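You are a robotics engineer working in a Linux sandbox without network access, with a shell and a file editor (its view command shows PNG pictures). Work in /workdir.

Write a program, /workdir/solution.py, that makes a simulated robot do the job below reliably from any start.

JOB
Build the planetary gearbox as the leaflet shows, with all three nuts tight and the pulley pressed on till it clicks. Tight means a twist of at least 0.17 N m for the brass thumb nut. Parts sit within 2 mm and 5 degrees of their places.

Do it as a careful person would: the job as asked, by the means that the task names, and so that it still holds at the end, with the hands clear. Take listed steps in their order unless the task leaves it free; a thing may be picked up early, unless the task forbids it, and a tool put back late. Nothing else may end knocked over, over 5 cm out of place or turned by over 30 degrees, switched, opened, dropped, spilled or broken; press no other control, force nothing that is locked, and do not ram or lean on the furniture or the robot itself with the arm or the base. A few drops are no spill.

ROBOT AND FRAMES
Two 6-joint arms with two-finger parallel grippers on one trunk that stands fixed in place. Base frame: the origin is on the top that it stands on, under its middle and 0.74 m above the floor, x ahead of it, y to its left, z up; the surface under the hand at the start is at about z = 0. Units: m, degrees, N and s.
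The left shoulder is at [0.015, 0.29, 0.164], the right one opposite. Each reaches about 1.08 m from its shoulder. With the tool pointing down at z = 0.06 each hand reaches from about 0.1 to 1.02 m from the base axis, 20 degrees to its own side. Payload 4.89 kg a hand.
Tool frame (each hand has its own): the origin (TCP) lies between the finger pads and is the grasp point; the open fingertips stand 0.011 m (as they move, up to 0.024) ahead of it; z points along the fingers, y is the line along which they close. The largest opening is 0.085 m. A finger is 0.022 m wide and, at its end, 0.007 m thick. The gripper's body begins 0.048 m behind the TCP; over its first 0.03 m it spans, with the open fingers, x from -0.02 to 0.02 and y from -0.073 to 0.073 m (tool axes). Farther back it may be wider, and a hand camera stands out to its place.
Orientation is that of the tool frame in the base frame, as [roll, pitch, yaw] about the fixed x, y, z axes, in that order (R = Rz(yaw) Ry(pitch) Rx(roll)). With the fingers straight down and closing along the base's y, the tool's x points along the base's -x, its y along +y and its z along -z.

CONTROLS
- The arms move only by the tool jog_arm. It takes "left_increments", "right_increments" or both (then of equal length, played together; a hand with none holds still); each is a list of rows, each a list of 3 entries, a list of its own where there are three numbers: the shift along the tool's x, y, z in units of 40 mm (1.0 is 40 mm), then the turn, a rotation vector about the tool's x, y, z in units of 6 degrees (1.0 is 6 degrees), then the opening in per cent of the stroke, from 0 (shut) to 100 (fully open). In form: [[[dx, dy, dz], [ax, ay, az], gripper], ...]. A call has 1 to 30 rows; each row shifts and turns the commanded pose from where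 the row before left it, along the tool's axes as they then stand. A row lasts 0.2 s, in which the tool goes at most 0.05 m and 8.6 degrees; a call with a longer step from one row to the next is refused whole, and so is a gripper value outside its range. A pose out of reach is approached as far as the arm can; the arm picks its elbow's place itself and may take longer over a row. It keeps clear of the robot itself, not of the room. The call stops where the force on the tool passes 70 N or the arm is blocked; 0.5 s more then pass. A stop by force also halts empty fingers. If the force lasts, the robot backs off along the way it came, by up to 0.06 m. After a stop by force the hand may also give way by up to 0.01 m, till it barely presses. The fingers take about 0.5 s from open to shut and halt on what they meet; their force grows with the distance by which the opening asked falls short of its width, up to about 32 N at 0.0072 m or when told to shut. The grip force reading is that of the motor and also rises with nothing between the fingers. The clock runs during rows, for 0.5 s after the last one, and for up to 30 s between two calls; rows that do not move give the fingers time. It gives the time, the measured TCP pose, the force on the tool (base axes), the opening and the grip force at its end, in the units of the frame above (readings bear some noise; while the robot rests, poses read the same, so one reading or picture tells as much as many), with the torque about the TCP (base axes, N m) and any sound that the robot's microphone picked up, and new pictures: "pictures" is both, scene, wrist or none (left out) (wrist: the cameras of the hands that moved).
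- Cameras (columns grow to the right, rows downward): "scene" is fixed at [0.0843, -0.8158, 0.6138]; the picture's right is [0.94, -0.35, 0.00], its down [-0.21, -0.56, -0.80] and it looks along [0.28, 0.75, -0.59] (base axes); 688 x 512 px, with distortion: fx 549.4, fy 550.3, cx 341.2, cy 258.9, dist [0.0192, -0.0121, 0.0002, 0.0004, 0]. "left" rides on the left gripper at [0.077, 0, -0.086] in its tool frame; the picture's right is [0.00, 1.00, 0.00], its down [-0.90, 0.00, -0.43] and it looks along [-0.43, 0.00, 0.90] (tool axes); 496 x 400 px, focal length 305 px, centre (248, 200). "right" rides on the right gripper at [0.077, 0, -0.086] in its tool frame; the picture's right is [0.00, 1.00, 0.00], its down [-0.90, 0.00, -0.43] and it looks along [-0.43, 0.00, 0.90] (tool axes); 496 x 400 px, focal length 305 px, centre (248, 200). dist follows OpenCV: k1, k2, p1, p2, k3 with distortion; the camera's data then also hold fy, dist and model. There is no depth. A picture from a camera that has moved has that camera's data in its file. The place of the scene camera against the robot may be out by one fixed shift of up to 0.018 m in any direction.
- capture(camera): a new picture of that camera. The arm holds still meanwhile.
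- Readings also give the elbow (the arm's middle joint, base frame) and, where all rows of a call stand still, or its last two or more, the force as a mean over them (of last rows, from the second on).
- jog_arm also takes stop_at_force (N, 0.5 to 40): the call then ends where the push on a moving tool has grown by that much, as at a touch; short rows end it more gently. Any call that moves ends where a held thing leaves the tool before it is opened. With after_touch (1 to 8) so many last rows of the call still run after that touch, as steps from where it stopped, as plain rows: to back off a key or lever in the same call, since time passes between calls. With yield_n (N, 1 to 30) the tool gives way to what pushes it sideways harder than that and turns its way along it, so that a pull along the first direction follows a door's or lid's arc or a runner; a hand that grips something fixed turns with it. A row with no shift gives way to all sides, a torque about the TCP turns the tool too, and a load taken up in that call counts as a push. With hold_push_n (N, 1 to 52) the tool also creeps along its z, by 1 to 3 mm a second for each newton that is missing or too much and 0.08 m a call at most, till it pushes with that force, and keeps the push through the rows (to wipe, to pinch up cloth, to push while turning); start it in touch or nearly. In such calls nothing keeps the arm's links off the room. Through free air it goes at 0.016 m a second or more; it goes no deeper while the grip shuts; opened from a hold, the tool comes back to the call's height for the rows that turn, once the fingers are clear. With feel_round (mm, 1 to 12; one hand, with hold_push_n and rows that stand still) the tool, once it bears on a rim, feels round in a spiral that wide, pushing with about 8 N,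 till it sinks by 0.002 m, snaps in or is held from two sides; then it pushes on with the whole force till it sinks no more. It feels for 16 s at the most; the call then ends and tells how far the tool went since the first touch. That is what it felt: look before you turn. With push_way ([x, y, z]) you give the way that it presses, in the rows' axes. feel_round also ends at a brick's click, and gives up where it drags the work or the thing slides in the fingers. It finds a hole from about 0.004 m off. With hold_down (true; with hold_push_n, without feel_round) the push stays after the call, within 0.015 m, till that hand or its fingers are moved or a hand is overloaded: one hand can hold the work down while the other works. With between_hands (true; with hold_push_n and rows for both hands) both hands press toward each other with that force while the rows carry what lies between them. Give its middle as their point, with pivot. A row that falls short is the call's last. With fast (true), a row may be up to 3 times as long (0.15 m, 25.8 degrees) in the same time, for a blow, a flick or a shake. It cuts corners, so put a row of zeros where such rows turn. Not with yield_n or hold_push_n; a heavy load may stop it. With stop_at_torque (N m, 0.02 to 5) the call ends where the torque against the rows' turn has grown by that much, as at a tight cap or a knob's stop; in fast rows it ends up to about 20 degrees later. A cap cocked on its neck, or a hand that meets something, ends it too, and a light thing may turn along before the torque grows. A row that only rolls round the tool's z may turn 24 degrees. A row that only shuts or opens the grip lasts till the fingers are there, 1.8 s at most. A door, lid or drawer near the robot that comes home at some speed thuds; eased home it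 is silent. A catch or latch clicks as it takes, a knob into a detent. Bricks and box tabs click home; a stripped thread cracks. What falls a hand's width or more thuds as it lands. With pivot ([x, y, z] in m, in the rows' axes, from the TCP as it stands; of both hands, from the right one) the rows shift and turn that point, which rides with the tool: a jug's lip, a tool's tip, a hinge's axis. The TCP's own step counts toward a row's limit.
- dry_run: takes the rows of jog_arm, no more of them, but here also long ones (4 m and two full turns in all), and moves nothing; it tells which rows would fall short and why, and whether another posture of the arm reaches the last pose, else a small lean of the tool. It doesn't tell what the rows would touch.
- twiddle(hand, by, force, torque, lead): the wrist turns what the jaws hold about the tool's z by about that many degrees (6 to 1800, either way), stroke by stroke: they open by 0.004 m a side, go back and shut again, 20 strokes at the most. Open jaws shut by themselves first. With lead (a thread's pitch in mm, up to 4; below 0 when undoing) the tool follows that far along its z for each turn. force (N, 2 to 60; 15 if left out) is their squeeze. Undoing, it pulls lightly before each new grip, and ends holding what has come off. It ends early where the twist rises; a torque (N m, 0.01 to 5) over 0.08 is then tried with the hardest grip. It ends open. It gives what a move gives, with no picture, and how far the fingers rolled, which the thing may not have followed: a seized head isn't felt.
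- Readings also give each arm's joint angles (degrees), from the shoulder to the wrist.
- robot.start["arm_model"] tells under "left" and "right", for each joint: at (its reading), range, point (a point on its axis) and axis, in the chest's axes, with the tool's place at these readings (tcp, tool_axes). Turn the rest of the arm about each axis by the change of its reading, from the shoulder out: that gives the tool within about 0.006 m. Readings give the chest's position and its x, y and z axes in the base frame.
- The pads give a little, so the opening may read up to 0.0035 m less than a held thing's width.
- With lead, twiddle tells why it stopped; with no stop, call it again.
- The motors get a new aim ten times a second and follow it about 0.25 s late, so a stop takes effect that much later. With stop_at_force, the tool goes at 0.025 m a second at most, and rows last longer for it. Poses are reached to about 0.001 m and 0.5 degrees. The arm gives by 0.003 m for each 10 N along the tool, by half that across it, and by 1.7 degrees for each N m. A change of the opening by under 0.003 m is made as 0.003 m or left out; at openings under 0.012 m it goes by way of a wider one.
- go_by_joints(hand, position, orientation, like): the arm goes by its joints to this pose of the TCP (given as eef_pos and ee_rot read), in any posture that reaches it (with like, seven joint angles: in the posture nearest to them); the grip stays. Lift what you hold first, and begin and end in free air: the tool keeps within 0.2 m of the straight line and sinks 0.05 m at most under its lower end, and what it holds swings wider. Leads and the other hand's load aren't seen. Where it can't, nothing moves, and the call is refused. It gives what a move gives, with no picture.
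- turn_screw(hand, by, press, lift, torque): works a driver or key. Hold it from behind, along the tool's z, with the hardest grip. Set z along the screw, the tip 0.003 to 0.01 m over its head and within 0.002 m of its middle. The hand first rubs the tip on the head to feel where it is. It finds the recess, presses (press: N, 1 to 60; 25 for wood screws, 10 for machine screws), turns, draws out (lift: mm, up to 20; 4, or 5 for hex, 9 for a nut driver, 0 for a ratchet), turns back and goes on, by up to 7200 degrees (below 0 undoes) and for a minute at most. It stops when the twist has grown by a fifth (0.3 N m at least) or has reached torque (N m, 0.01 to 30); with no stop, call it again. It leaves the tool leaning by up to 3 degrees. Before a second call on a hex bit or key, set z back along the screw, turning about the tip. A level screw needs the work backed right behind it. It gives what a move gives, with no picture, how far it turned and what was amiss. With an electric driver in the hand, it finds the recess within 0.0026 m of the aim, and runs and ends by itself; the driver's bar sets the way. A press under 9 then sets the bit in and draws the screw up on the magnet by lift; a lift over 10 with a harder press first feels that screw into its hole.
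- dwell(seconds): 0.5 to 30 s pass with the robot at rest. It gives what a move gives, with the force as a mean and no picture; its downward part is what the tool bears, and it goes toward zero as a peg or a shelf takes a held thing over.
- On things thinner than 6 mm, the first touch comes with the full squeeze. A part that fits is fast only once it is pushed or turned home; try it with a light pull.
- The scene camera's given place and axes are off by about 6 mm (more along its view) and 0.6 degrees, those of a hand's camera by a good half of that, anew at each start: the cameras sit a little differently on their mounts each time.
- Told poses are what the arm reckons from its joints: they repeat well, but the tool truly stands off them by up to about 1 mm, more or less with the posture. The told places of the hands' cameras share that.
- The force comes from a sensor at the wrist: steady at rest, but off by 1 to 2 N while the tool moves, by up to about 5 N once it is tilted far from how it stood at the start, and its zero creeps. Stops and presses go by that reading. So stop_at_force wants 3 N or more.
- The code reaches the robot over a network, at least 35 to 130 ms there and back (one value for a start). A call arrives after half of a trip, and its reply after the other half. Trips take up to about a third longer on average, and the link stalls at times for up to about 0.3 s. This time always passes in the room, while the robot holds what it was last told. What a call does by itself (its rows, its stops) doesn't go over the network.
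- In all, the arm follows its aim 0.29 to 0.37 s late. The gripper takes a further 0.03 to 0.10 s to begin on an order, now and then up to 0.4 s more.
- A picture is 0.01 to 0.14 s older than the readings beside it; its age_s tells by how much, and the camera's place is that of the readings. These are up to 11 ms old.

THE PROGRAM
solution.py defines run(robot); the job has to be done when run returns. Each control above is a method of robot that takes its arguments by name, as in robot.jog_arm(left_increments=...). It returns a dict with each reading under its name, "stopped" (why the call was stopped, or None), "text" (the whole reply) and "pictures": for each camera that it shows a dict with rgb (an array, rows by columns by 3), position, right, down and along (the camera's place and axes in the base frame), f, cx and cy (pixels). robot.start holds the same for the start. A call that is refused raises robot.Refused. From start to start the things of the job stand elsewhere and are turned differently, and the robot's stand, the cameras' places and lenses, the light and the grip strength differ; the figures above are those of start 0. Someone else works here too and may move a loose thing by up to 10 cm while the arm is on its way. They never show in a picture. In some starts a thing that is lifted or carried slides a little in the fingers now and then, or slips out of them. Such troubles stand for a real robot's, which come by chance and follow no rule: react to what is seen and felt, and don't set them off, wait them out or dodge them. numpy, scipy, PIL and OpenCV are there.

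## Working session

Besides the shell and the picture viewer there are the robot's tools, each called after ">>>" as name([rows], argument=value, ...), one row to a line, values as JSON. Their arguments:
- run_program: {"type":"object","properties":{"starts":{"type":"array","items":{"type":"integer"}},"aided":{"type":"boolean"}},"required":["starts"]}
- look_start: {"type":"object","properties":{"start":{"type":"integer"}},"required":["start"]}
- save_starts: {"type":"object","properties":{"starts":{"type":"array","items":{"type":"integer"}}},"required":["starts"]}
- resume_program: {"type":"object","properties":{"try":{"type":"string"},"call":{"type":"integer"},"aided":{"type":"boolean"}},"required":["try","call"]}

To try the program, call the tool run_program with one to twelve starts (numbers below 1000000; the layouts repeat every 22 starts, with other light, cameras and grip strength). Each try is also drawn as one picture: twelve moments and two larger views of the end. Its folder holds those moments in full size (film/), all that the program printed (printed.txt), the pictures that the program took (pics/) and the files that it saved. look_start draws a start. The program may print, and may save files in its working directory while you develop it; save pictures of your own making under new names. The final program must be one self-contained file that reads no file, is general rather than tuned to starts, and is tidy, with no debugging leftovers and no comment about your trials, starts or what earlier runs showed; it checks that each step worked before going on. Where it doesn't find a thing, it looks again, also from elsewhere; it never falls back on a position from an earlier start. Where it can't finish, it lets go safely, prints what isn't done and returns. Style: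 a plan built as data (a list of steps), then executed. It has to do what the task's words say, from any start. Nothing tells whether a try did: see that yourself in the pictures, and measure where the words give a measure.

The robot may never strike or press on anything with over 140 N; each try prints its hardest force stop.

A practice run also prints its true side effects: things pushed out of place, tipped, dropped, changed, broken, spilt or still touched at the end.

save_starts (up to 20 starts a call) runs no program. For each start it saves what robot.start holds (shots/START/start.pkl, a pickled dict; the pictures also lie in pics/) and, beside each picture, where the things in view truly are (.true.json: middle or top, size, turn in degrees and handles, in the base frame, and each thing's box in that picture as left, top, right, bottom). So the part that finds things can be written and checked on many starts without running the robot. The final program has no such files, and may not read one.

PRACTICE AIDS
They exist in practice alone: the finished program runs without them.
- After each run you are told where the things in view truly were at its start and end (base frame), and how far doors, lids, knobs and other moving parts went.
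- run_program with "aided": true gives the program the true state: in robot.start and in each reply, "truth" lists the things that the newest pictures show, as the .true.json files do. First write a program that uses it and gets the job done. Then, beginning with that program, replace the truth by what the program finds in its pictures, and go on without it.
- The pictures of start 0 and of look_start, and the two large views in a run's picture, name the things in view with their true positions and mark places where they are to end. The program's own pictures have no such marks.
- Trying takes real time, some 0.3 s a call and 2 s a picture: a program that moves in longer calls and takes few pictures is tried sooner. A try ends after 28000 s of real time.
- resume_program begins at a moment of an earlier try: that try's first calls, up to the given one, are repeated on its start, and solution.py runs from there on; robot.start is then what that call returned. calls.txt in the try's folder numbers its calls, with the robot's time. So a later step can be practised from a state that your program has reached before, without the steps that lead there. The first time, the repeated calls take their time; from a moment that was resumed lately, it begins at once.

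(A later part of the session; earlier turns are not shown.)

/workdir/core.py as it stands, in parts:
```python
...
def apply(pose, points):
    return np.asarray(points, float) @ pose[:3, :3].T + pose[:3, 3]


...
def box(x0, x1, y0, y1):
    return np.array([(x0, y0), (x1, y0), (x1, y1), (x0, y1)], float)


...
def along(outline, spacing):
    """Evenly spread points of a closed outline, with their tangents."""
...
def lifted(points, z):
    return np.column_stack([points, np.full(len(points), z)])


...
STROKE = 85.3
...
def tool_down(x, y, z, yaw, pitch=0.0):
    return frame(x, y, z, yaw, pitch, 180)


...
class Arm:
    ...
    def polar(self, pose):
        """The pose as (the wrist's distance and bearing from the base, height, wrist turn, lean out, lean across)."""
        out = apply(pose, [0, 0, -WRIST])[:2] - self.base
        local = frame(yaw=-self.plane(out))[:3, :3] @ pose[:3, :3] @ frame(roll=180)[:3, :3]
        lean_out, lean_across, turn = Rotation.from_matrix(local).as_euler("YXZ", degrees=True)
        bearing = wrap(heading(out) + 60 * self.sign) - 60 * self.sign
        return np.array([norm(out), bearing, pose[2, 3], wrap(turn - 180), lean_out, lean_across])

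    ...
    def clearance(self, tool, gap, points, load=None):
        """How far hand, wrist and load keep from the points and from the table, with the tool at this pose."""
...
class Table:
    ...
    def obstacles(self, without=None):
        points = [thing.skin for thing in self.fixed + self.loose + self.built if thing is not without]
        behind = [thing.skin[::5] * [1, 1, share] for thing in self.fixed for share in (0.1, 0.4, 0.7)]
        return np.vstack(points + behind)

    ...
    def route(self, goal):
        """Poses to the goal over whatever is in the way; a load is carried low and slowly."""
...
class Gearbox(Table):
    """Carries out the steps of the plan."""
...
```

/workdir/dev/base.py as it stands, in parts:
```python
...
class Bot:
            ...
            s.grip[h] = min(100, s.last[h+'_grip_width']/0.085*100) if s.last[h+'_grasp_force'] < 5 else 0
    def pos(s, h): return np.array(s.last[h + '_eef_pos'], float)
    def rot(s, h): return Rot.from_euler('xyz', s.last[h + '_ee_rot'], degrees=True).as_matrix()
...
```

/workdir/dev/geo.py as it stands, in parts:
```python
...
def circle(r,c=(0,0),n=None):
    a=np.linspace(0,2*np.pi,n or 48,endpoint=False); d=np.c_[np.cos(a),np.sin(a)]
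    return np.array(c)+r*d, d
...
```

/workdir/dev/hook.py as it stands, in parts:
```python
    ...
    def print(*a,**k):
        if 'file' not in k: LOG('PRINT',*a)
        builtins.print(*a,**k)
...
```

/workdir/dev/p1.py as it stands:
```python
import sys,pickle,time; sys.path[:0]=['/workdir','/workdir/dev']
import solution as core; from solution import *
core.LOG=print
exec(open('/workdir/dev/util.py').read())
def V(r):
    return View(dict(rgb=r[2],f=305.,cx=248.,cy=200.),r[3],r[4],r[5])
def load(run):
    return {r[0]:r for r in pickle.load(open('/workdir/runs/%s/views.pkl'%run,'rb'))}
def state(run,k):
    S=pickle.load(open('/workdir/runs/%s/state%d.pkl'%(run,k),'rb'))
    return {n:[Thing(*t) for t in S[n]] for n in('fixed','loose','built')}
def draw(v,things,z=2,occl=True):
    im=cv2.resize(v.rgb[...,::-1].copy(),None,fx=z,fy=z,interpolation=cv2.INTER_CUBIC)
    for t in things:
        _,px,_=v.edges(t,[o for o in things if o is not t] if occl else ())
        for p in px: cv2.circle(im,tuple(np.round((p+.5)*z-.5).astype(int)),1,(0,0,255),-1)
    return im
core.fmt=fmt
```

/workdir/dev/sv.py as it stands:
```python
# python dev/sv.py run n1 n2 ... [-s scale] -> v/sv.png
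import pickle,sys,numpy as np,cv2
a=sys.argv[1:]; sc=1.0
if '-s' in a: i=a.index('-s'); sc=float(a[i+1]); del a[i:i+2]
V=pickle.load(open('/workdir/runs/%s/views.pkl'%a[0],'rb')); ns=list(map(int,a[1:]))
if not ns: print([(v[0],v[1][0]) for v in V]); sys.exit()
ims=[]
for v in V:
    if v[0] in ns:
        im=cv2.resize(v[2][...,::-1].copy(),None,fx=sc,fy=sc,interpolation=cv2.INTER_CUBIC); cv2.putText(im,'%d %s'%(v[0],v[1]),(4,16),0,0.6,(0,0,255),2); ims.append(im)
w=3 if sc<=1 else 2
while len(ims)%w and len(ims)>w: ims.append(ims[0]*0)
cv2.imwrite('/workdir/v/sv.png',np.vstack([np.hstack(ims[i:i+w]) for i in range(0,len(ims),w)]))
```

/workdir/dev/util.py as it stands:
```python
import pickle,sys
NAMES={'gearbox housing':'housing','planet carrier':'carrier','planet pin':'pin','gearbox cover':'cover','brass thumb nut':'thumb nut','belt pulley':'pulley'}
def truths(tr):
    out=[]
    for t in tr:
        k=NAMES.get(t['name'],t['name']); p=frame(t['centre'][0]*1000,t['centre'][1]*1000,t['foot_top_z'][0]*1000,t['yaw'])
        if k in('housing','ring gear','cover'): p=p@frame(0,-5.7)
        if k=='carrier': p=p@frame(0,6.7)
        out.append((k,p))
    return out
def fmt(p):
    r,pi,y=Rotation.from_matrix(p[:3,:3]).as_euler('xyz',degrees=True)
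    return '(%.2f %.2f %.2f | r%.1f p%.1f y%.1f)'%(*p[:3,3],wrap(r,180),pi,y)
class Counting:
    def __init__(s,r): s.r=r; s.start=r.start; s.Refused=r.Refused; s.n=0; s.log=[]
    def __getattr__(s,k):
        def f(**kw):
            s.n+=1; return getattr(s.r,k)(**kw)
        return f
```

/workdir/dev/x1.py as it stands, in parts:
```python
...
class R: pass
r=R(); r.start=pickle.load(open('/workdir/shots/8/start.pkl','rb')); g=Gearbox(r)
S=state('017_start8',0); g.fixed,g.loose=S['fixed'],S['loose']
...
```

```bash
cd /workdir; python3 - <<'E'
import json,glob
tr=json.load(open('/workdir/shots/8/pics/000_scene.true.json'))
print(type(tr)); 
for t in (tr if isinstance(tr,list) else tr['things']): print(t)
E
cat > dev/r1.py <<'E'
from p1 import *
class R: pass
r=R(); r.start=pickle.load(open('/workdir/shots/8/start.pkl','rb'))
g=Gearbox(r); S=state('020_start30',16)
g.fixed,g.loose,g.built=S['fixed'],S['loose'],S['built']
L=load('020_start30')
def put(arm,T):
    ro,pi,y=Rotation.from_matrix(T[:3,:3]).as_euler('xyz',degrees=True)
    arm.readings[arm.side+'_ee_rot']=[ro,pi,y]; arm.readings[arm.side+'_eef_pos']=T[:3,3]/1000
a=g.arm=g.arms[0]; put(a,tool_down(450,600,300,220))
for p in g.route(L[322][3]): print(fmt(p), np.round(a.clearance(p,STROKE,g.obstacles()),1), a.polar(p).round())
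E
cd dev; python3 r1.py
```

```text
<class 'dict'>
{'name': 'gearbox housing', 'centre': [0.113, 0.229, 0.034], 'size': [0.111, 0.113, 0.069], 'yaw': 86.0, 'tilt': 0, 'foot_top_z': [0.0, 0.069], 'box': [238, 190, 286, 241]}
{'name': 'large bearing', 'centre': [0.232, 0.016, 0.006], 'size': [0.042, 0.042, 0.012], 'yaw': -143.0, 'tilt': 0, 'foot_top_z': [0.0, 0.012], 'box': [317, 267, 338, 284]}
{'name': 'planet carrier', 'centre': [0.207, 0.103, 0.021], 'size': [0.065, 0.058, 0.042], 'yaw': 17.0, 'tilt': 0, 'foot_top_z': [0.0, 0.042], 'box': [290, 234, 319, 256]}
{'name': 'planet pin', 'centre': [0.482, 0.235, 0.015], 'size': [0.008, 0.008, 0.03], 'yaw': -107.0, 'tilt': 0, 'foot_top_z': [0.0, 0.03], 'box': [418, 204, 423, 216]}
{'name': 'planet gear', 'centre': [0.373, 0.09, 0.011], 'size': [0.033, 0.033, 0.022], 'yaw': 30.0, 'tilt': 0, 'foot_top_z': [0.0, 0.022], 'box': [381, 241, 397, 256]}
{'name': 'planet pin', 'centre': [0.337, 0.289, 0.015], 'size': [0.008, 0.008, 0.03], 'yaw': 68.0, 'tilt': 0, 'foot_top_z': [0.0, 0.03], 'box': [352, 198, 357, 209]}
{'name': 'planet gear', 'centre': [0.373, 0.196, 0.011], 'size': [0.033, 0.033, 0.022], 'yaw': -70.0, 'tilt': 0, 'foot_top_z': [0.0, 0.022], 'box': [370, 217, 386, 231]}
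{'name': 'planet pin', 'centre': [0.113, 0.121, 0.015], 'size': [0.008, 0.008, 0.03], 'yaw': 52.0, 'tilt': 0, 'foot_top_z': [0.0, 0.03], 'box': [261, 241, 265, 255]}
{'name': 'planet gear', 'centre': [0.372, -0.067, 0.011], 'size': [0.033, 0.033, 0.022], 'yaw': 102.0, 'tilt': 0, 'foot_top_z': [0.0, 0.022], 'box': [399, 284, 417, 302]}
{'name': 'ring gear', 'centre': [0.112, -0.106, 0.007], 'size': [0.111, 0.113, 0.014], 'yaw': -79.0, 'tilt': 0, 'foot_top_z': [0.0, 0.014], 'box': [241, 300, 301, 340]}
{'name': 'sun gear', 'centre': [0.465, -0.09, 0.03], 'size': [0.027, 0.027, 0.059], 'yaw': 8.0, 'tilt': 0, 'foot_top_z': [0.0, 0.059], 'box': [452, 271, 469, 303]}
{'name': 'gearbox cover', 'centre': [0.443, -0.403, 0.014], 'size': [0.111, 0.113, 0.028], 'yaw': -172.0, 'tilt': 0, 'foot_top_z': [0.0, 0.028], 'box': [474, 395, 560, 466]}
{'name': 'small bearing', 'centre': [0.237, -0.186, 0.005], 'size': [0.032, 0.032, 0.01], 'yaw': -111.0, 'tilt': 0, 'foot_top_z': [0.0, 0.01], 'box': [339, 335, 358, 352]}
{'name': 'brass thumb nut', 'centre': [0.295, -0.017, 0.007], 'size': [0.022, 0.022, 0.014], 'yaw': 109.0, 'tilt': 0, 'foot_top_z': [0.0, 0.014], 'box': [357, 276, 369, 286]}
{'name': 'brass thumb nut', 'centre': [0.313, -0.182, 0.007], 'size': [0.022, 0.022, 0.014], 'yaw': 32.0, 'tilt': 0, 'foot_top_z': [0.0, 0.014], 'box': [386, 329, 399, 342]}
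{'name': 'brass thumb nut', 'centre': [0.312, -0.132, 0.007], 'size': [0.022, 0.022, 0.014], 'yaw': -63.0, 'tilt': 0, 'foot_top_z': [0.0, 0.014], 'box': [379, 311, 392, 323]}
(450.00 600.00 300.00 | r0.0 p0.0 y-140.0) [ 30.  289.3] [430.  25. 300.  -2.   0.   0.]
(468.95 583.49 292.67 | r-0.0 p0.0 y-143.4) [ 30. 282.] [440.  22. 293.  -2.   0.   0.]
(487.20 565.49 285.33 | r-0.0 p-0.0 y-146.8) [ 30.  274.6] [451.  19. 285.  -2.   0.   0.]
(504.67 546.03 278.00 | r-0.0 p0.0 y-150.1) [ 30.  267.3] [462.  16. 278.  -2.   0.   0.]
(521.24 525.13 270.67 | r-0.0 p0.0 y-153.4) [ 30. 260.] [473.  13. 271.  -2.   0.   0.]
(536.80 502.84 263.33 | r-0.0 p0.0 y-156.7) [ 30.  252.6] [484.  10. 263.  -2.   0.   0.]
(551.27 479.21 256.00 | r0.0 p0.0 y-160.0) [ 30.  245.3] [495.   7. 256.  -2.   0.   0.]
(564.55 454.29 248.67 | r0.0 p0.0 y-163.3) [ 30. 238.] [506.   4. 249.  -2.   0.   0.]
(576.53 428.15 241.33 | r-0.0 p0.0 y-166.6) [ 30.  230.6] [517.   1. 241.  -2.   0.   0.]
(587.13 400.86 234.00 | r0.0 p0.0 y-169.8) [ 30.  223.3] [527.  -2. 234.  -2.   0.   0.]
(596.26 372.48 226.67 | r0.0 p0.0 y-173.1) [ 30. 216.] [538.  -5. 227.  -2.   0.   0.]
(603.83 343.11 219.33 | r0.0 p0.0 y-176.3) [ 30.  208.6] [549.  -8. 219.  -2.   0.   0.]
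(609.77 312.82 212.00 | r0.0 p0.0 y-179.5) [ 30.  201.3] [560. -11. 212.  -2.   0.   0.]
(614.01 281.71 204.67 | r0.0 p0.0 y177.3) [ 30. 194.] [571. -14. 205.  -2.   0.   0.]
(616.47 249.88 205.33 | r0.0 p0.0 y174.1) [ 24.  194.6] [582. -17. 205.  -2.   0.   0.]
(617.08 217.43 214.00 | r0.0 p0.0 y170.9) [ 24.3 203.3] [593. -20. 214.  -2.   0.   0.]
(615.80 184.46 215.86 | r0.0 p0.0 y167.7) [ 29.7 205.1] [604. -23. 216.  -1.   0.   0.]
(612.57 151.08 239.33 | r0.0 p0.0 y164.5) [ 27.5 228.6] [615. -26. 239.  -1.   0.   0.]
(607.35 117.42 232.00 | r0.0 p0.0 y161.4) [ 25.2 221.3] [625. -29. 232.  -1.   0.   0.]
(600.09 83.58 224.67 | r0.0 p0.0 y158.2) [ 26.2 214. ] [636. -32. 225.  -1.   0.   0.]
(590.77 49.70 209.33 | r0.0 p0.0 y155.1) [ 24.1 198.6] [647. -35. 209.  -1.   0.   0.]
(579.37 15.89 194.00 | r0.0 p0.0 y151.9) [ 25.1 183.3] [658. -38. 194.  -1.   0.   0.]
(565.86 -17.72 178.67 | r0.0 p0.0 y148.8) [ 27.1 168. ] [669. -41. 179.  -1.   0.   0.]
(550.23 -51.00 155.33 | r0.0 p0.0 y145.7) [ 25.6 144.6] [680. -44. 155.  -1.   0.   0.]
(532.49 -83.82 133.00 | r0.0 p0.0 y142.5) [ 27.1 122.3] [691. -47. 133.  -1.   0.   0.]
(512.65 -116.05 125.00 | r0.0 p0.0 y139.4) [ 30.  114.3] [702. -50. 125.  -1.   0.   0.]
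(490.71 -147.55 125.00 | r0.0 p-0.0 y136.3) [ 30.  114.3] [712. -53. 125.  -1.   0.   0.]
(466.70 -178.20 125.00 | r0.0 p0.0 y133.2) [ 30.  114.3] [723. -56. 125.  -1.   0.   0.]
(466.70 -178.20 102.00 | r0.0 p0.0 y133.2) [30.  91.3] [723. -56. 102.  -1.   0.   0.]
```

```bash
cd /workdir/dev; cat > r2.py <<'E'
from p1 import *
S=state('020_start30',16); L=load('020_start30'); print(list(L))
lf=S['fixed'][1]
ims=[draw(V(L[n]),[lf],1) for n in list(L)[:6]]
cv2.imwrite('../v/a.png',np.vstack([np.hstack(ims[:3]),np.hstack(ims[3:])]))
E
python3 r2.py
```

```text
[4, 5, 6, 8, 9, 10, 11, 12, 13, 14, 16, 17, 18, 19, 21, 32, 43, 51, 53, 58, 65, 67, 74, 76, 77, 79, 84, 89, 91, 96, 102, 104, 109, 116, 117, 119, 124, 131, 134, 147, 152, 157, 159, 164, 171, 173, 178, 183, 185, 190, 195, 197, 202, 211, 214, 226, 231, 238, 240, 245, 251, 253, 258, 265, 267, 272, 277, 280, 293, 298, 306, 309, 322, 323, 324, 325, 326, 327, 328, 330, 331, 332, 333, 334, 338, 343, 352]
```

View /workdir/v/a.png

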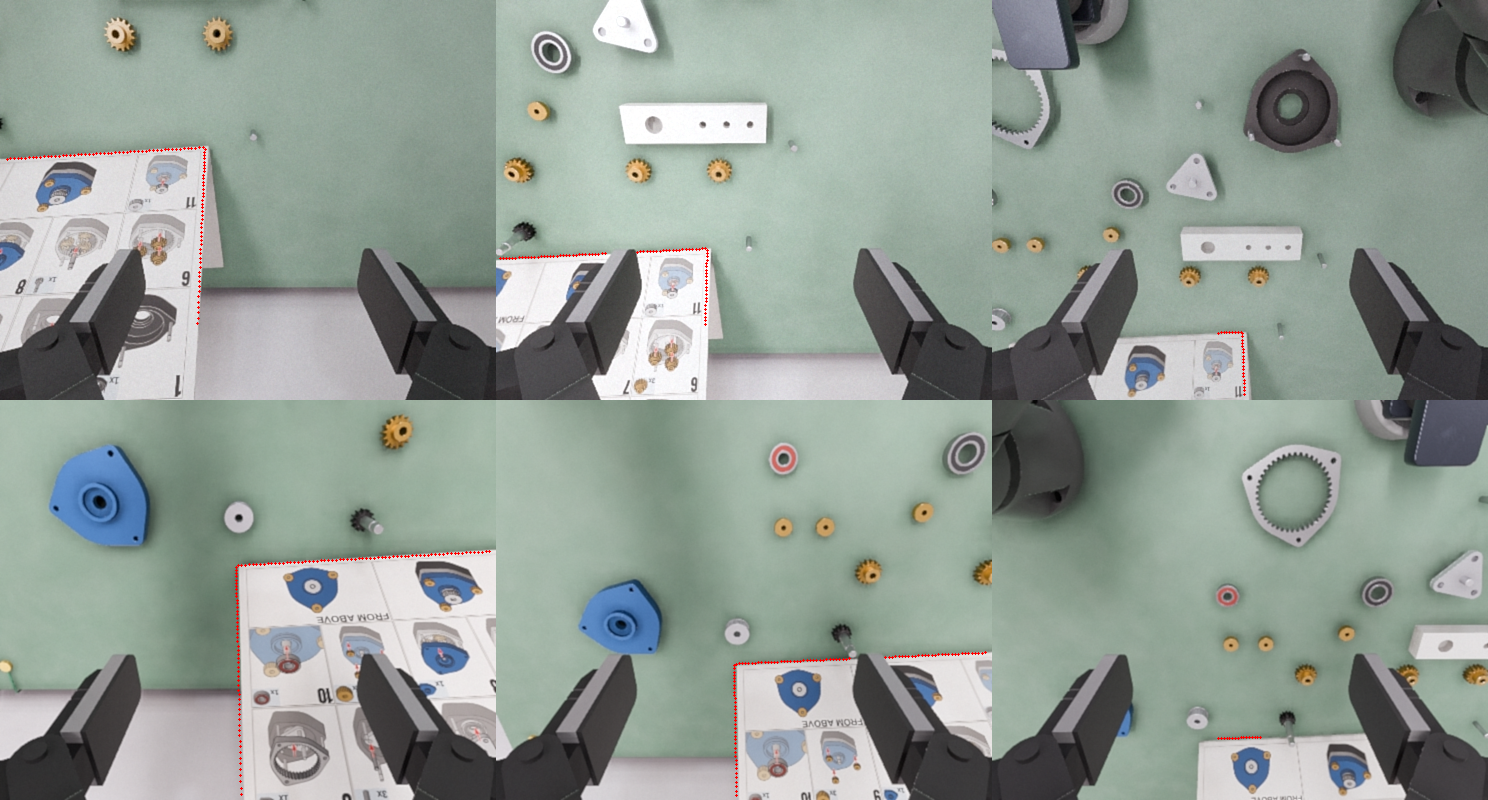

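```bash
cd /workdir; grep -n -o -E "^\[[0-9]+ [0-9]+s|'shaft rest', '[^']*', np.float64\([0-9.]+\)" runs/020_start30/log.txt | awk -F: '{a[$1]=a[$1]" "$2} END{for(k in a) if (a[k] ~ /shaft/) print k, a[k]}' | sort -n; grep -E "lane|towed|=====|hold " runs/020_start30/log.txt | head -20 | cut -c1-220; python3 - <<'E'
import cv2,numpy as np
a=[cv2.imread('/workdir/runs/020_start30/film/%s.png'%n) for n in ('00_0s','04_154s','10_727s','11_849s')]
print(a[0].shape)
cv2.imwrite('/workdir/v/a.png',np.vstack([np.hstack(a[:2]),np.hstack(a[2:])]))
E
```

```text
10  [19 76s 'shaft rest', '(310.30 169.63 0.00 | r0.0 p0.0 y89.9)', np.float64(0.78)
11  [19 76s 'shaft rest', '(310.25 168.97 0.00 | r0.0 p0.0 y90.2)', np.float64(0.73)
225  [334 788s 'shaft rest', '(271.08 117.24 0.00 | r0.0 p0.0 y83.5)', np.float64(0.8)
226  [334 788s 'shaft rest', '(270.92 117.97 0.00 | r0.0 p0.0 y83.5)', np.float64(0.53)
230  [334 788s 'shaft rest', '(476.03 -249.18 0.00 | r0.0 p0.0 y100.7)', np.float64(0.36)
[19 76s 61r] found [('planet gear', '(372.65 89.45 -0.00 | r0.0 p0.0 y6.3)', np.float64(0.6)), ('planet gear', '(372.96 196.07 0.00 | r0.0 p0.0 y2.2)', np.float64(0.58)), ('pin', '(481.35 234.52 0.00 | r0.0 p0.0 y0.1)', 
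[19 76s 71r] found [('shaft rest', '(310.30 169.63 0.00 | r0.0 p0.0 y89.9)', np.float64(0.78)), ('large bearing', '(232.11 15.65 0.00 | r0.0 p0.0 y1.0)', np.float64(0.81)), ('planet gear', '(370.91 -68.00 0.00 | r0.0 p0.
[19 76s 80r] found [('housing', '(118.45 228.34 0.00 | r0.0 p0.0 y85.9)', np.float64(0.62)), ('shaft rest', '(310.25 168.97 0.00 | r0.0 p0.0 y90.2)', np.float64(0.73)), ('carrier', '(205.01 108.76 0.00 | r0.0 p0.0 y17.0)
[19 76s 82r] found [('cover', '(442.32 -397.63 0.00 | r0.0 p0.0 y67.8)', np.float64(0.79)), ('planet gear', '(371.32 -67.48 0.00 | r0.0 p0.0 y5.0)', np.float64(0.53)), ('pulley', '(461.52 -239.85 0.00 | r0.0 p0.0 y-0.3)'
[19 76s 85r] found [('cover', '(442.16 -397.23 0.00 | r0.0 p0.0 y67.5)', np.float64(0.8)), ('large bearing', '(231.90 15.76 0.00 | r0.0 p0.0 y2.3)', np.float64(0.77)), ('small bearing', '(237.19 -185.86 0.00 | r0.0 p0.0 
[19 76s 97r] found [('ring gear', '(105.73 -107.34 0.00 | r0.0 p0.0 y40.7)', np.float64(0.66)), ('carrier', '(205.09 109.16 0.00 | r0.0 p0.0 y17.4)', np.float64(0.66)), ('large bearing', '(231.96 15.58 0.00 | r0.0 p0.0 y
[19 76s 98r] ===== 0 housing
[19 76s 104r] lane [[118.0, 228.0, 0.0], [210.0, 120.0, 0.0]] [('pin', [114.0, 121.0, 15.0]), ('carrier', [205.0, 109.0, 21.0])]
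[22 99s 121r] hold left (113.13 122.09 39.68 | r0.0 p0.0 y120.0) 8 14 relay part (113.13 122.09 0.00 | r0.0 p0.0 y0.0)
[30 114s 133r] lane [[118.0, 228.0, 0.0], [210.0, 120.0, 0.0]] [('carrier', [205.0, 109.0, 21.0])]
[33 121s 144r] hold left (205.10 109.34 56.20 | r0.0 p0.0 y137.1) 10 14 relay part (205.10 109.34 0.00 | r0.0 p0.0 y17.1)
[41 138s 155r] lane [[118.0, 228.0, 0.0], [210.0, 120.0, 0.0]] []
[51 160s 170r] towed (207.01 122.30 0.00 | r0.0 p0.0 y85.9) (198.28 125.61 0.00 | r0.0 p0.0 y101.3) 0.6028970864567553
[51 160s 170r] ===== 1 large bearing
[54 164s 174r] hold left (232.07 16.10 29.31 | r0.0 p0.0 y132.9) 42 14 direct part (232.07 16.10 0.00 | r0.0 p0.0 y-2.1)
[65 185s 189r] ===== 2 carrier
[67 189s 192r] found [('carrier', '(409.81 180.58 0.00 | r0.0 p0.0 y47.0)', np.float64(0.72)), ('planet gear', '(372.87 89.50 0.00 | r0.0 p0.0 y6.1)', np.float64(0.59)), ('planet gear', '(373.00 196.17 0.00 | r0.0 p0.0 y
[68 189s 193r] hold left (409.81 180.58 55.20 | r0.0 p0.0 y167.0) 10 14 direct part (409.81 180.58 0.00 | r-0.0 p0.0 y47.0)
[74 201s 206r] found [('carrier', '(435.92 126.72 0.00 | r0.0 p0.0 y43.7)', np.float64(0.66)), ('planet gear', '(370.99 -67.92 0.00 | r0.0 p0.0 y6.1)', np.float64(0.57)), ('planet gear', '(372.99 195.74 0.00 | r0.0 p0.0 
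[74 201s 206r] PRINT carrier: the fingers did not get hold of the carrier; trying again
(400, 640, 3)
```

View /workdir/v/a.png

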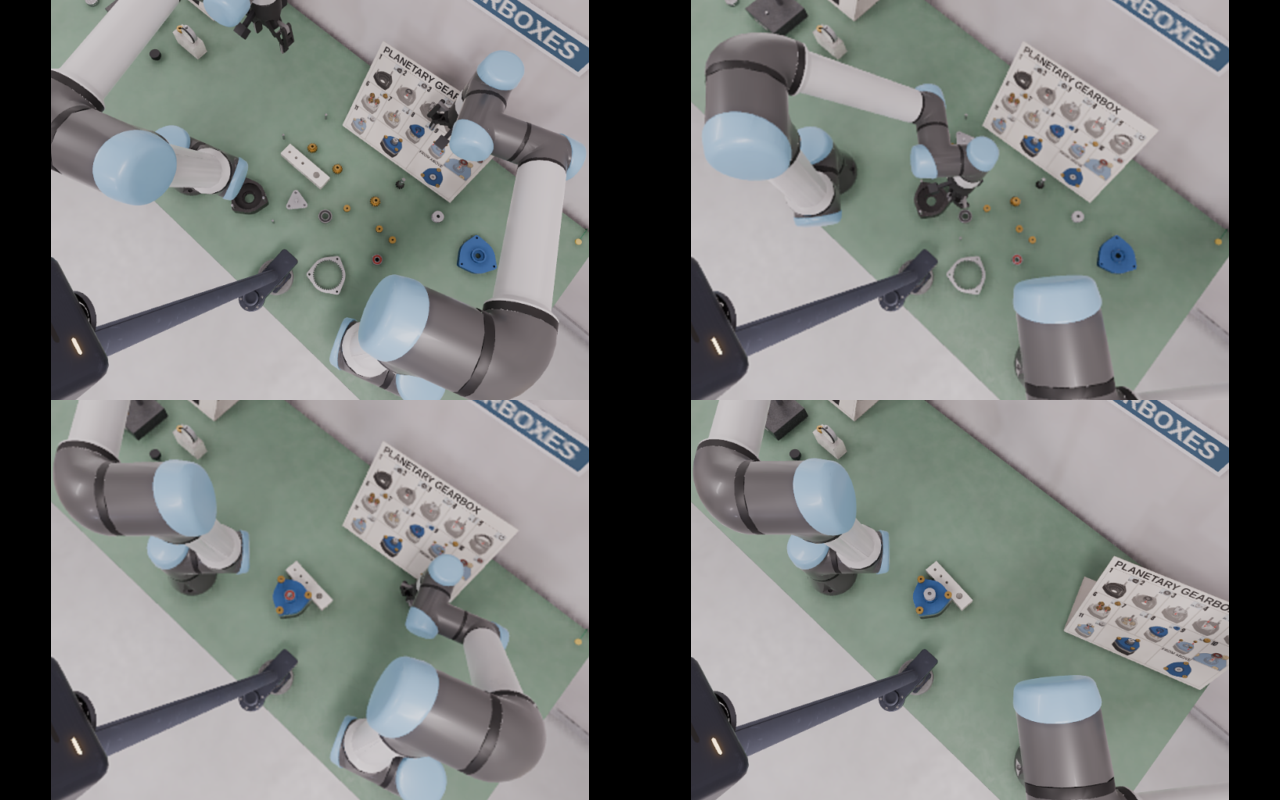

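```bash
cd /workdir/dev; cat > r2.py <<'E'
from p1 import *
L=load('020_start30')
print({t['name'] for r in L.values() for t in r[6] or []})
for k in range(17):
    S=state('020_start30',k); print(k,[fmt(t.pose) for t in S['loose'] if t.kind=='shaft rest'])
E
python3 r2.py; python3 sv.py 020_start30 32 43 51 53 58 65 67 74 76 77 79 84 -s 0.8; sed -n '/===== 0/,/===== 3/p' ../runs/020_start30/log.txt | cut -c1-260
```

```text
{'brass thumb nut', 'sun gear', 'small bearing', 'large bearing', 'gearbox housing', 'ring gear', 'planet pin', 'planet gear', 'gearbox cover', 'planet carrier'}
0 ['(310.30 169.63 0.00 | r0.0 p0.0 y89.9)']
1 ['(310.30 169.63 0.00 | r0.0 p0.0 y89.9)']
2 ['(310.30 169.63 0.00 | r0.0 p0.0 y89.9)']
3 []
4 []
5 []
6 []
7 []
8 []
9 []
10 []
11 []
12 []
13 []
14 []
15 []
16 []
[19 76s 98r] ===== 0 housing
[19 76s 104r] lane [[118.0, 228.0, 0.0], [210.0, 120.0, 0.0]] [('pin', [114.0, 121.0, 15.0]), ('carrier', [205.0, 109.0, 21.0])]
[21 99s 118r] found [('pin', '(113.13 122.09 0.00 | r0.0 p0.0 y0.0)', np.float64(0.36))]
[22 99s 121r] hold left (113.13 122.09 39.68 | r0.0 p0.0 y120.0) 8 14 relay part (113.13 122.09 0.00 | r0.0 p0.0 y0.0)
[25 106s 124r] grip 7.9 30.4 err (-0.10 -0.21 0.28 | r0.4 p-0.3 y0.1) None
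[28 112s 130r] set down pin (170.00 -20.00 0.00 | r0.0 p0.0 y0.0) err (-0.12 -0.29 -0.10 | r-0.4 p0.2 y0.1)
[30 114s 133r] lane [[118.0, 228.0, 0.0], [210.0, 120.0, 0.0]] [('carrier', [205.0, 109.0, 21.0])]
[32 121s 140r] found [('carrier', '(205.09 109.34 0.00 | r0.0 p0.0 y17.1)', np.float64(0.68)), ('large bearing', '(231.95 15.66 0.00 | r0.0 p0.0 y0.6)', np.float64(0.76)), ('thumb nut', '(294.91 -17.88 0.00 | r0.0 p0.0 y-0.0)', np.float64(0.72)), ('pin', '(169
[33 121s 144r] hold left (205.10 109.34 56.20 | r0.0 p0.0 y137.1) 10 14 relay part (205.10 109.34 0.00 | r0.0 p0.0 y17.1)
[36 129s 146r] grip 9.9 31.2 err (0.06 -0.37 0.70 | r0.0 p0.0 y0.2) None
[39 136s 152r] set down carrier (410.00 180.00 0.00 | r-0.0 p0.0 y47.1) err (0.18 0.15 -0.30 | r-0.1 p-0.1 y0.0)
[41 138s 155r] lane [[118.0, 228.0, 0.0], [210.0, 120.0, 0.0]] []
[43 143s 158r] found [('housing', '(118.67 229.08 0.00 | r0.0 p0.0 y85.9)', np.float64(0.59))]
[47 150s 163r] grip 5.6 29.6 err (-1.05 -0.23 -0.31 | r-0.1 p-0.1 y-0.1) None
[51 160s 170r] towed (207.01 122.30 0.00 | r0.0 p0.0 y85.9) (198.28 125.61 0.00 | r0.0 p0.0 y101.3) 0.6028970864567553
[51 160s 170r] ===== 1 large bearing
[53 164s 173r] found [('large bearing', '(232.07 16.10 0.00 | r0.0 p0.0 y-3.0)', np.float64(0.82)), ('thumb nut', '(294.76 -17.15 0.00 | r0.0 p0.0 y0.2)', np.float64(0.74)), ('pin', '(170.22 -20.17 0.00 | r0.0 p0.0 y0.4)', np.float64(0.58))]
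[54 164s 174r] hold left (232.07 16.10 29.31 | r0.0 p0.0 y132.9) 42 14 direct part (232.07 16.10 0.00 | r0.0 p0.0 y-2.1)
[57 170s 176r] grip 41.6 30.9 err (-0.37 0.11 -0.49 | r-0.2 p0.0 y0.1) None
[58 173s 179r] held (0.37 0.00 29.80 | r-0.1 p-0.1 y134.9) best (0.16 0.02 29.80 | r-0.1 p-0.1 y134.9) other (-0.51 -0.01 30.39 | r-1.2 p0.7 y134.9) [0.73 0.74] ([0.228, 0.05, 0.091], [0.085, 0.097], -139.0, 0) [227.8  50.   90.6]
[58 173s 179r] gearbox by housing (0.44 -0.14 0.00 | r0.0 p0.0 y0.0) 0.65
[62 181s 185r] lowered (-0.29 0.32 0.30 | r0.3 p0.1 y0.3) [ 0.  -0.2  0.4]
[65 185s 189r] gearbox by housing (-0.22 0.22 -0.00 | r0.0 p0.0 y0.2) 0.62
[65 185s 189r] placed (0.38 0.14 0.00 | r0.1 p-0.0 y-0.0) 0.88 ([0.199, 0.126, 0.014], [0.008, 0.02], -140.0, 0)
[65 185s 189r] ===== 2 carrier
[67 189s 192r] found [('carrier', '(409.81 180.58 0.00 | r0.0 p0.0 y47.0)', np.float64(0.72)), ('planet gear', '(372.87 89.50 0.00 | r0.0 p0.0 y6.1)', np.float64(0.59)), ('planet gear', '(373.00 196.17 0.00 | r0.0 p0.0 y2.2)', np.float64(0.67)), ('pin', '(481.
[68 189s 193r] hold left (409.81 180.58 55.20 | r0.0 p0.0 y167.0) 10 14 direct part (409.81 180.58 0.00 | r-0.0 p0.0 y47.0)
[71 195s 198r] grip 0.0 24.6 err (-0.13 -0.15 -0.30 | r0.1 p-0.4 y0.0) None
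[74 201s 206r] found [('carrier', '(435.92 126.72 0.00 | r0.0 p0.0 y43.7)', np.float64(0.66)), ('planet gear', '(370.99 -67.92 0.00 | r0.0 p0.0 y6.1)', np.float64(0.57)), ('planet gear', '(372.99 195.74 0.00 | r0.0 p0.0 y1.8)', np.float64(0.47)), ('planet gear
[74 201s 206r] PRINT carrier: the fingers did not get hold of the carrier; trying again
[76 207s 212r] found [('carrier', '(436.09 126.88 0.00 | r0.0 p0.0 y43.7)', np.float64(0.65)), ('planet gear', '(372.80 89.47 0.00 | r0.0 p0.0 y6.1)', np.float64(0.59)), ('planet gear', '(372.91 196.04 0.00 | r0.0 p0.0 y2.3)', np.float64(0.6)), ('pin', '(481.1
[77 212s 219r] found [('carrier', '(435.90 126.59 0.00 | r0.0 p0.0 y43.8)', np.float64(0.68)), ('planet gear', '(372.80 195.76 -0.00 | r0.0 p0.0 y2.3)', np.float64(0.51)), ('planet gear', '(370.60 -68.25 0.00 | r0.0 p0.0 y5.7)', np.float64(0.55)), ('planet gea
[77 212s 219r] PRINT carrier: the carrier is not where it was; trying again
[79 218s 224r] found [('carrier', '(435.90 127.12 0.00 | r0.0 p0.0 y43.7)', np.float64(0.71)), ('planet gear', '(372.83 89.53 0.00 | r0.0 p0.0 y6.1)', np.float64(0.66)), ('pin', '(481.48 233.94 0.00 | r0.0 p0.0 y-0.1)', np.float64(0.41))]
[80 218s 225r] hold left (435.90 127.12 55.20 | r0.0 p0.0 y163.7) 10 14 direct part (435.90 127.12 0.00 | r0.0 p0.0 y43.7)
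[83 224s 229r] grip 9.9 30.3 err (-0.03 -0.12 -0.20 | r-0.3 p-0.1 y0.1) None
[84 229s 233r] held (0.13 -0.00 55.40 | r-0.1 p-0.3 y119.9) best (-0.78 0.25 56.93 | r0.4 p-0.1 y119.5) other (-1.03 0.42 57.22 | r0.4 p0.4 y119.3) [0.57 0.57] ([0.213, 0.039, 0.107], [0.086, 0.128], -18.0, 0) [214.9  45.7 106.8]
[84 229s 233r] gearbox by housing (0.28 -0.18 -0.00 | r0.0 p0.0 y-0.0) 0.57
[86 236s 240r] lowered (-0.38 0.06 1.73 | r-0.1 p0.0 y0.2) [0.4 0.  1.1]
[89 240s 244r] gearbox by housing (-0.26 0.22 -0.00 | r0.0 p0.0 y0.1) 0.63
[89 240s 244r] carrier (0.77 -0.10 1.00 | r0.0 p0.0 y-120.8)
[89 240s 244r] placed (-0.11 -0.07 -0.10 | r-0.2 p0.2 y-0.1) 0.77 ([0.196, 0.12, 0.022], [0.001, 0.043], -19.0, 0)
[89 240s 244r] ===== 3 pin
```

View /workdir/v/sv.png

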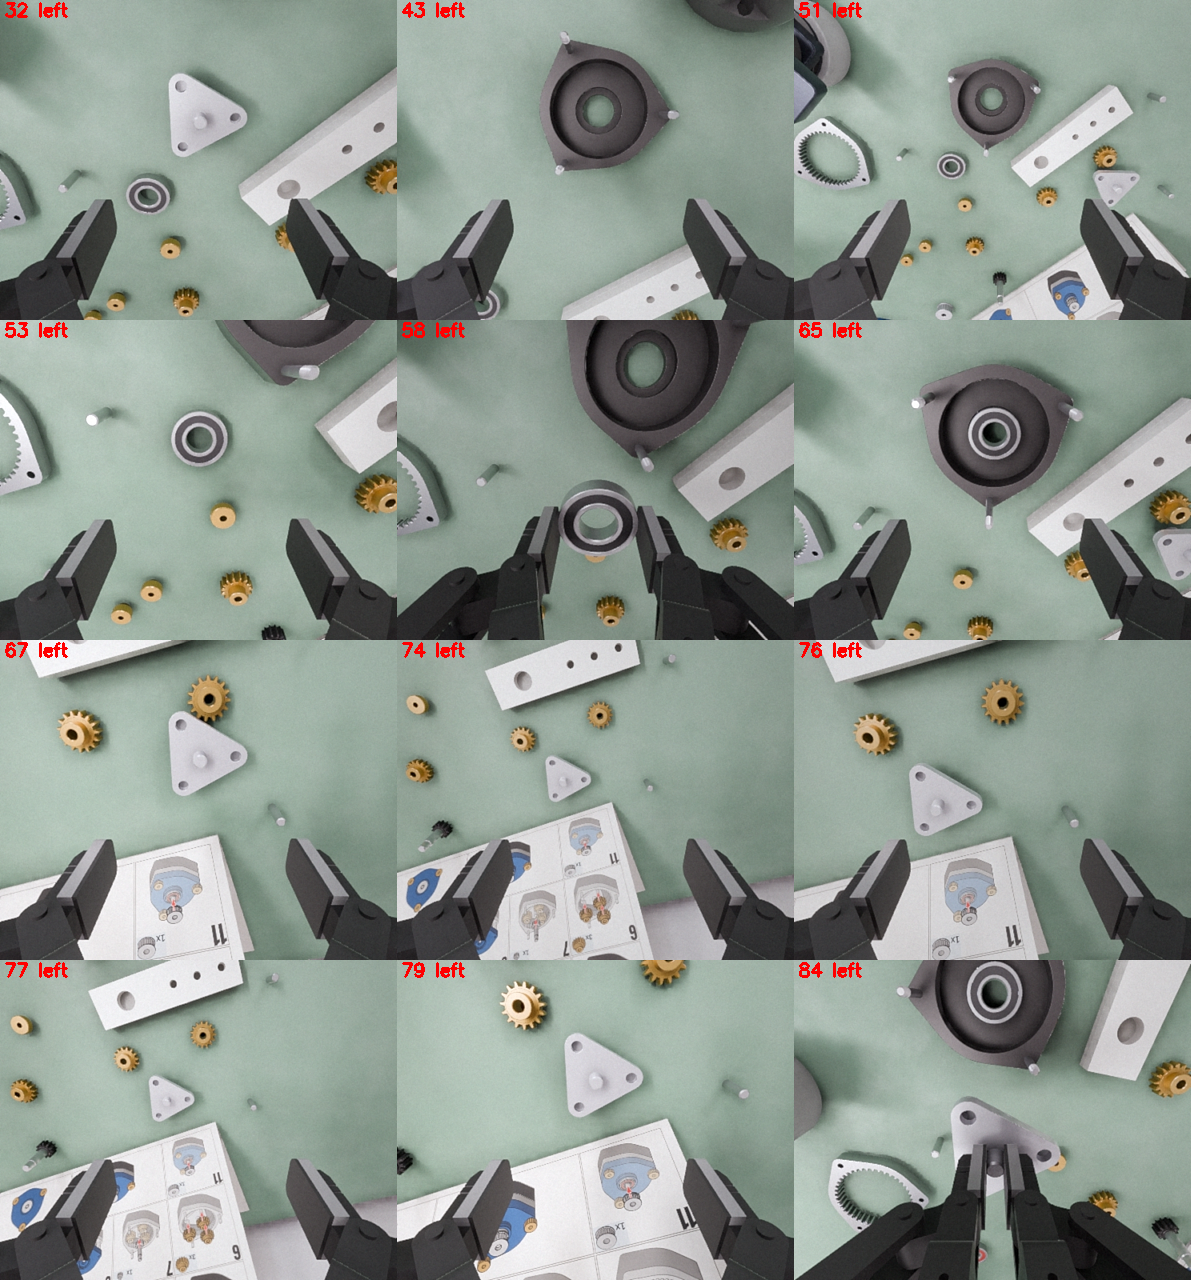

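```bash
cd /workdir/dev; cat > r2.py <<'E'
from p1 import *
S=state('020_start30',16); lf=S['fixed'][1]
st=pickle.load(open('/workdir/shots/8/start.pkl','rb')); p=st['pictures']['scene']; print(p.keys())
im=cv2.resize(p['rgb'][...,::-1].copy(),None,fx=2,fy=2,interpolation=cv2.INTER_CUBIC)
Rm=np.array([p['right'],p['down'],p['along']]); c=np.array(p['position'])*1000
def pr(P):
    l=(P-c)@Rm.T; return np.c_[p['cx']+p['f']*l[:,0]/l[:,2],p['cy']+p['f']*l[:,1]/l[:,2]]*2
pts=apply(lf.pose,lifted(along(box(0,328,-210,210),8)[0],0))
for q in pr(pts): cv2.circle(im,tuple(q.astype(int)),2,(0,0,255),-1)
cv2.imwrite('../v/a.png',im)
E
python3 r2.py
```

```text
dict_keys(['position', 'right', 'down', 'along', 'f', 'cx', 'cy', 'fy', 'dist', 'model', 'age_s', 'rgb'])
```

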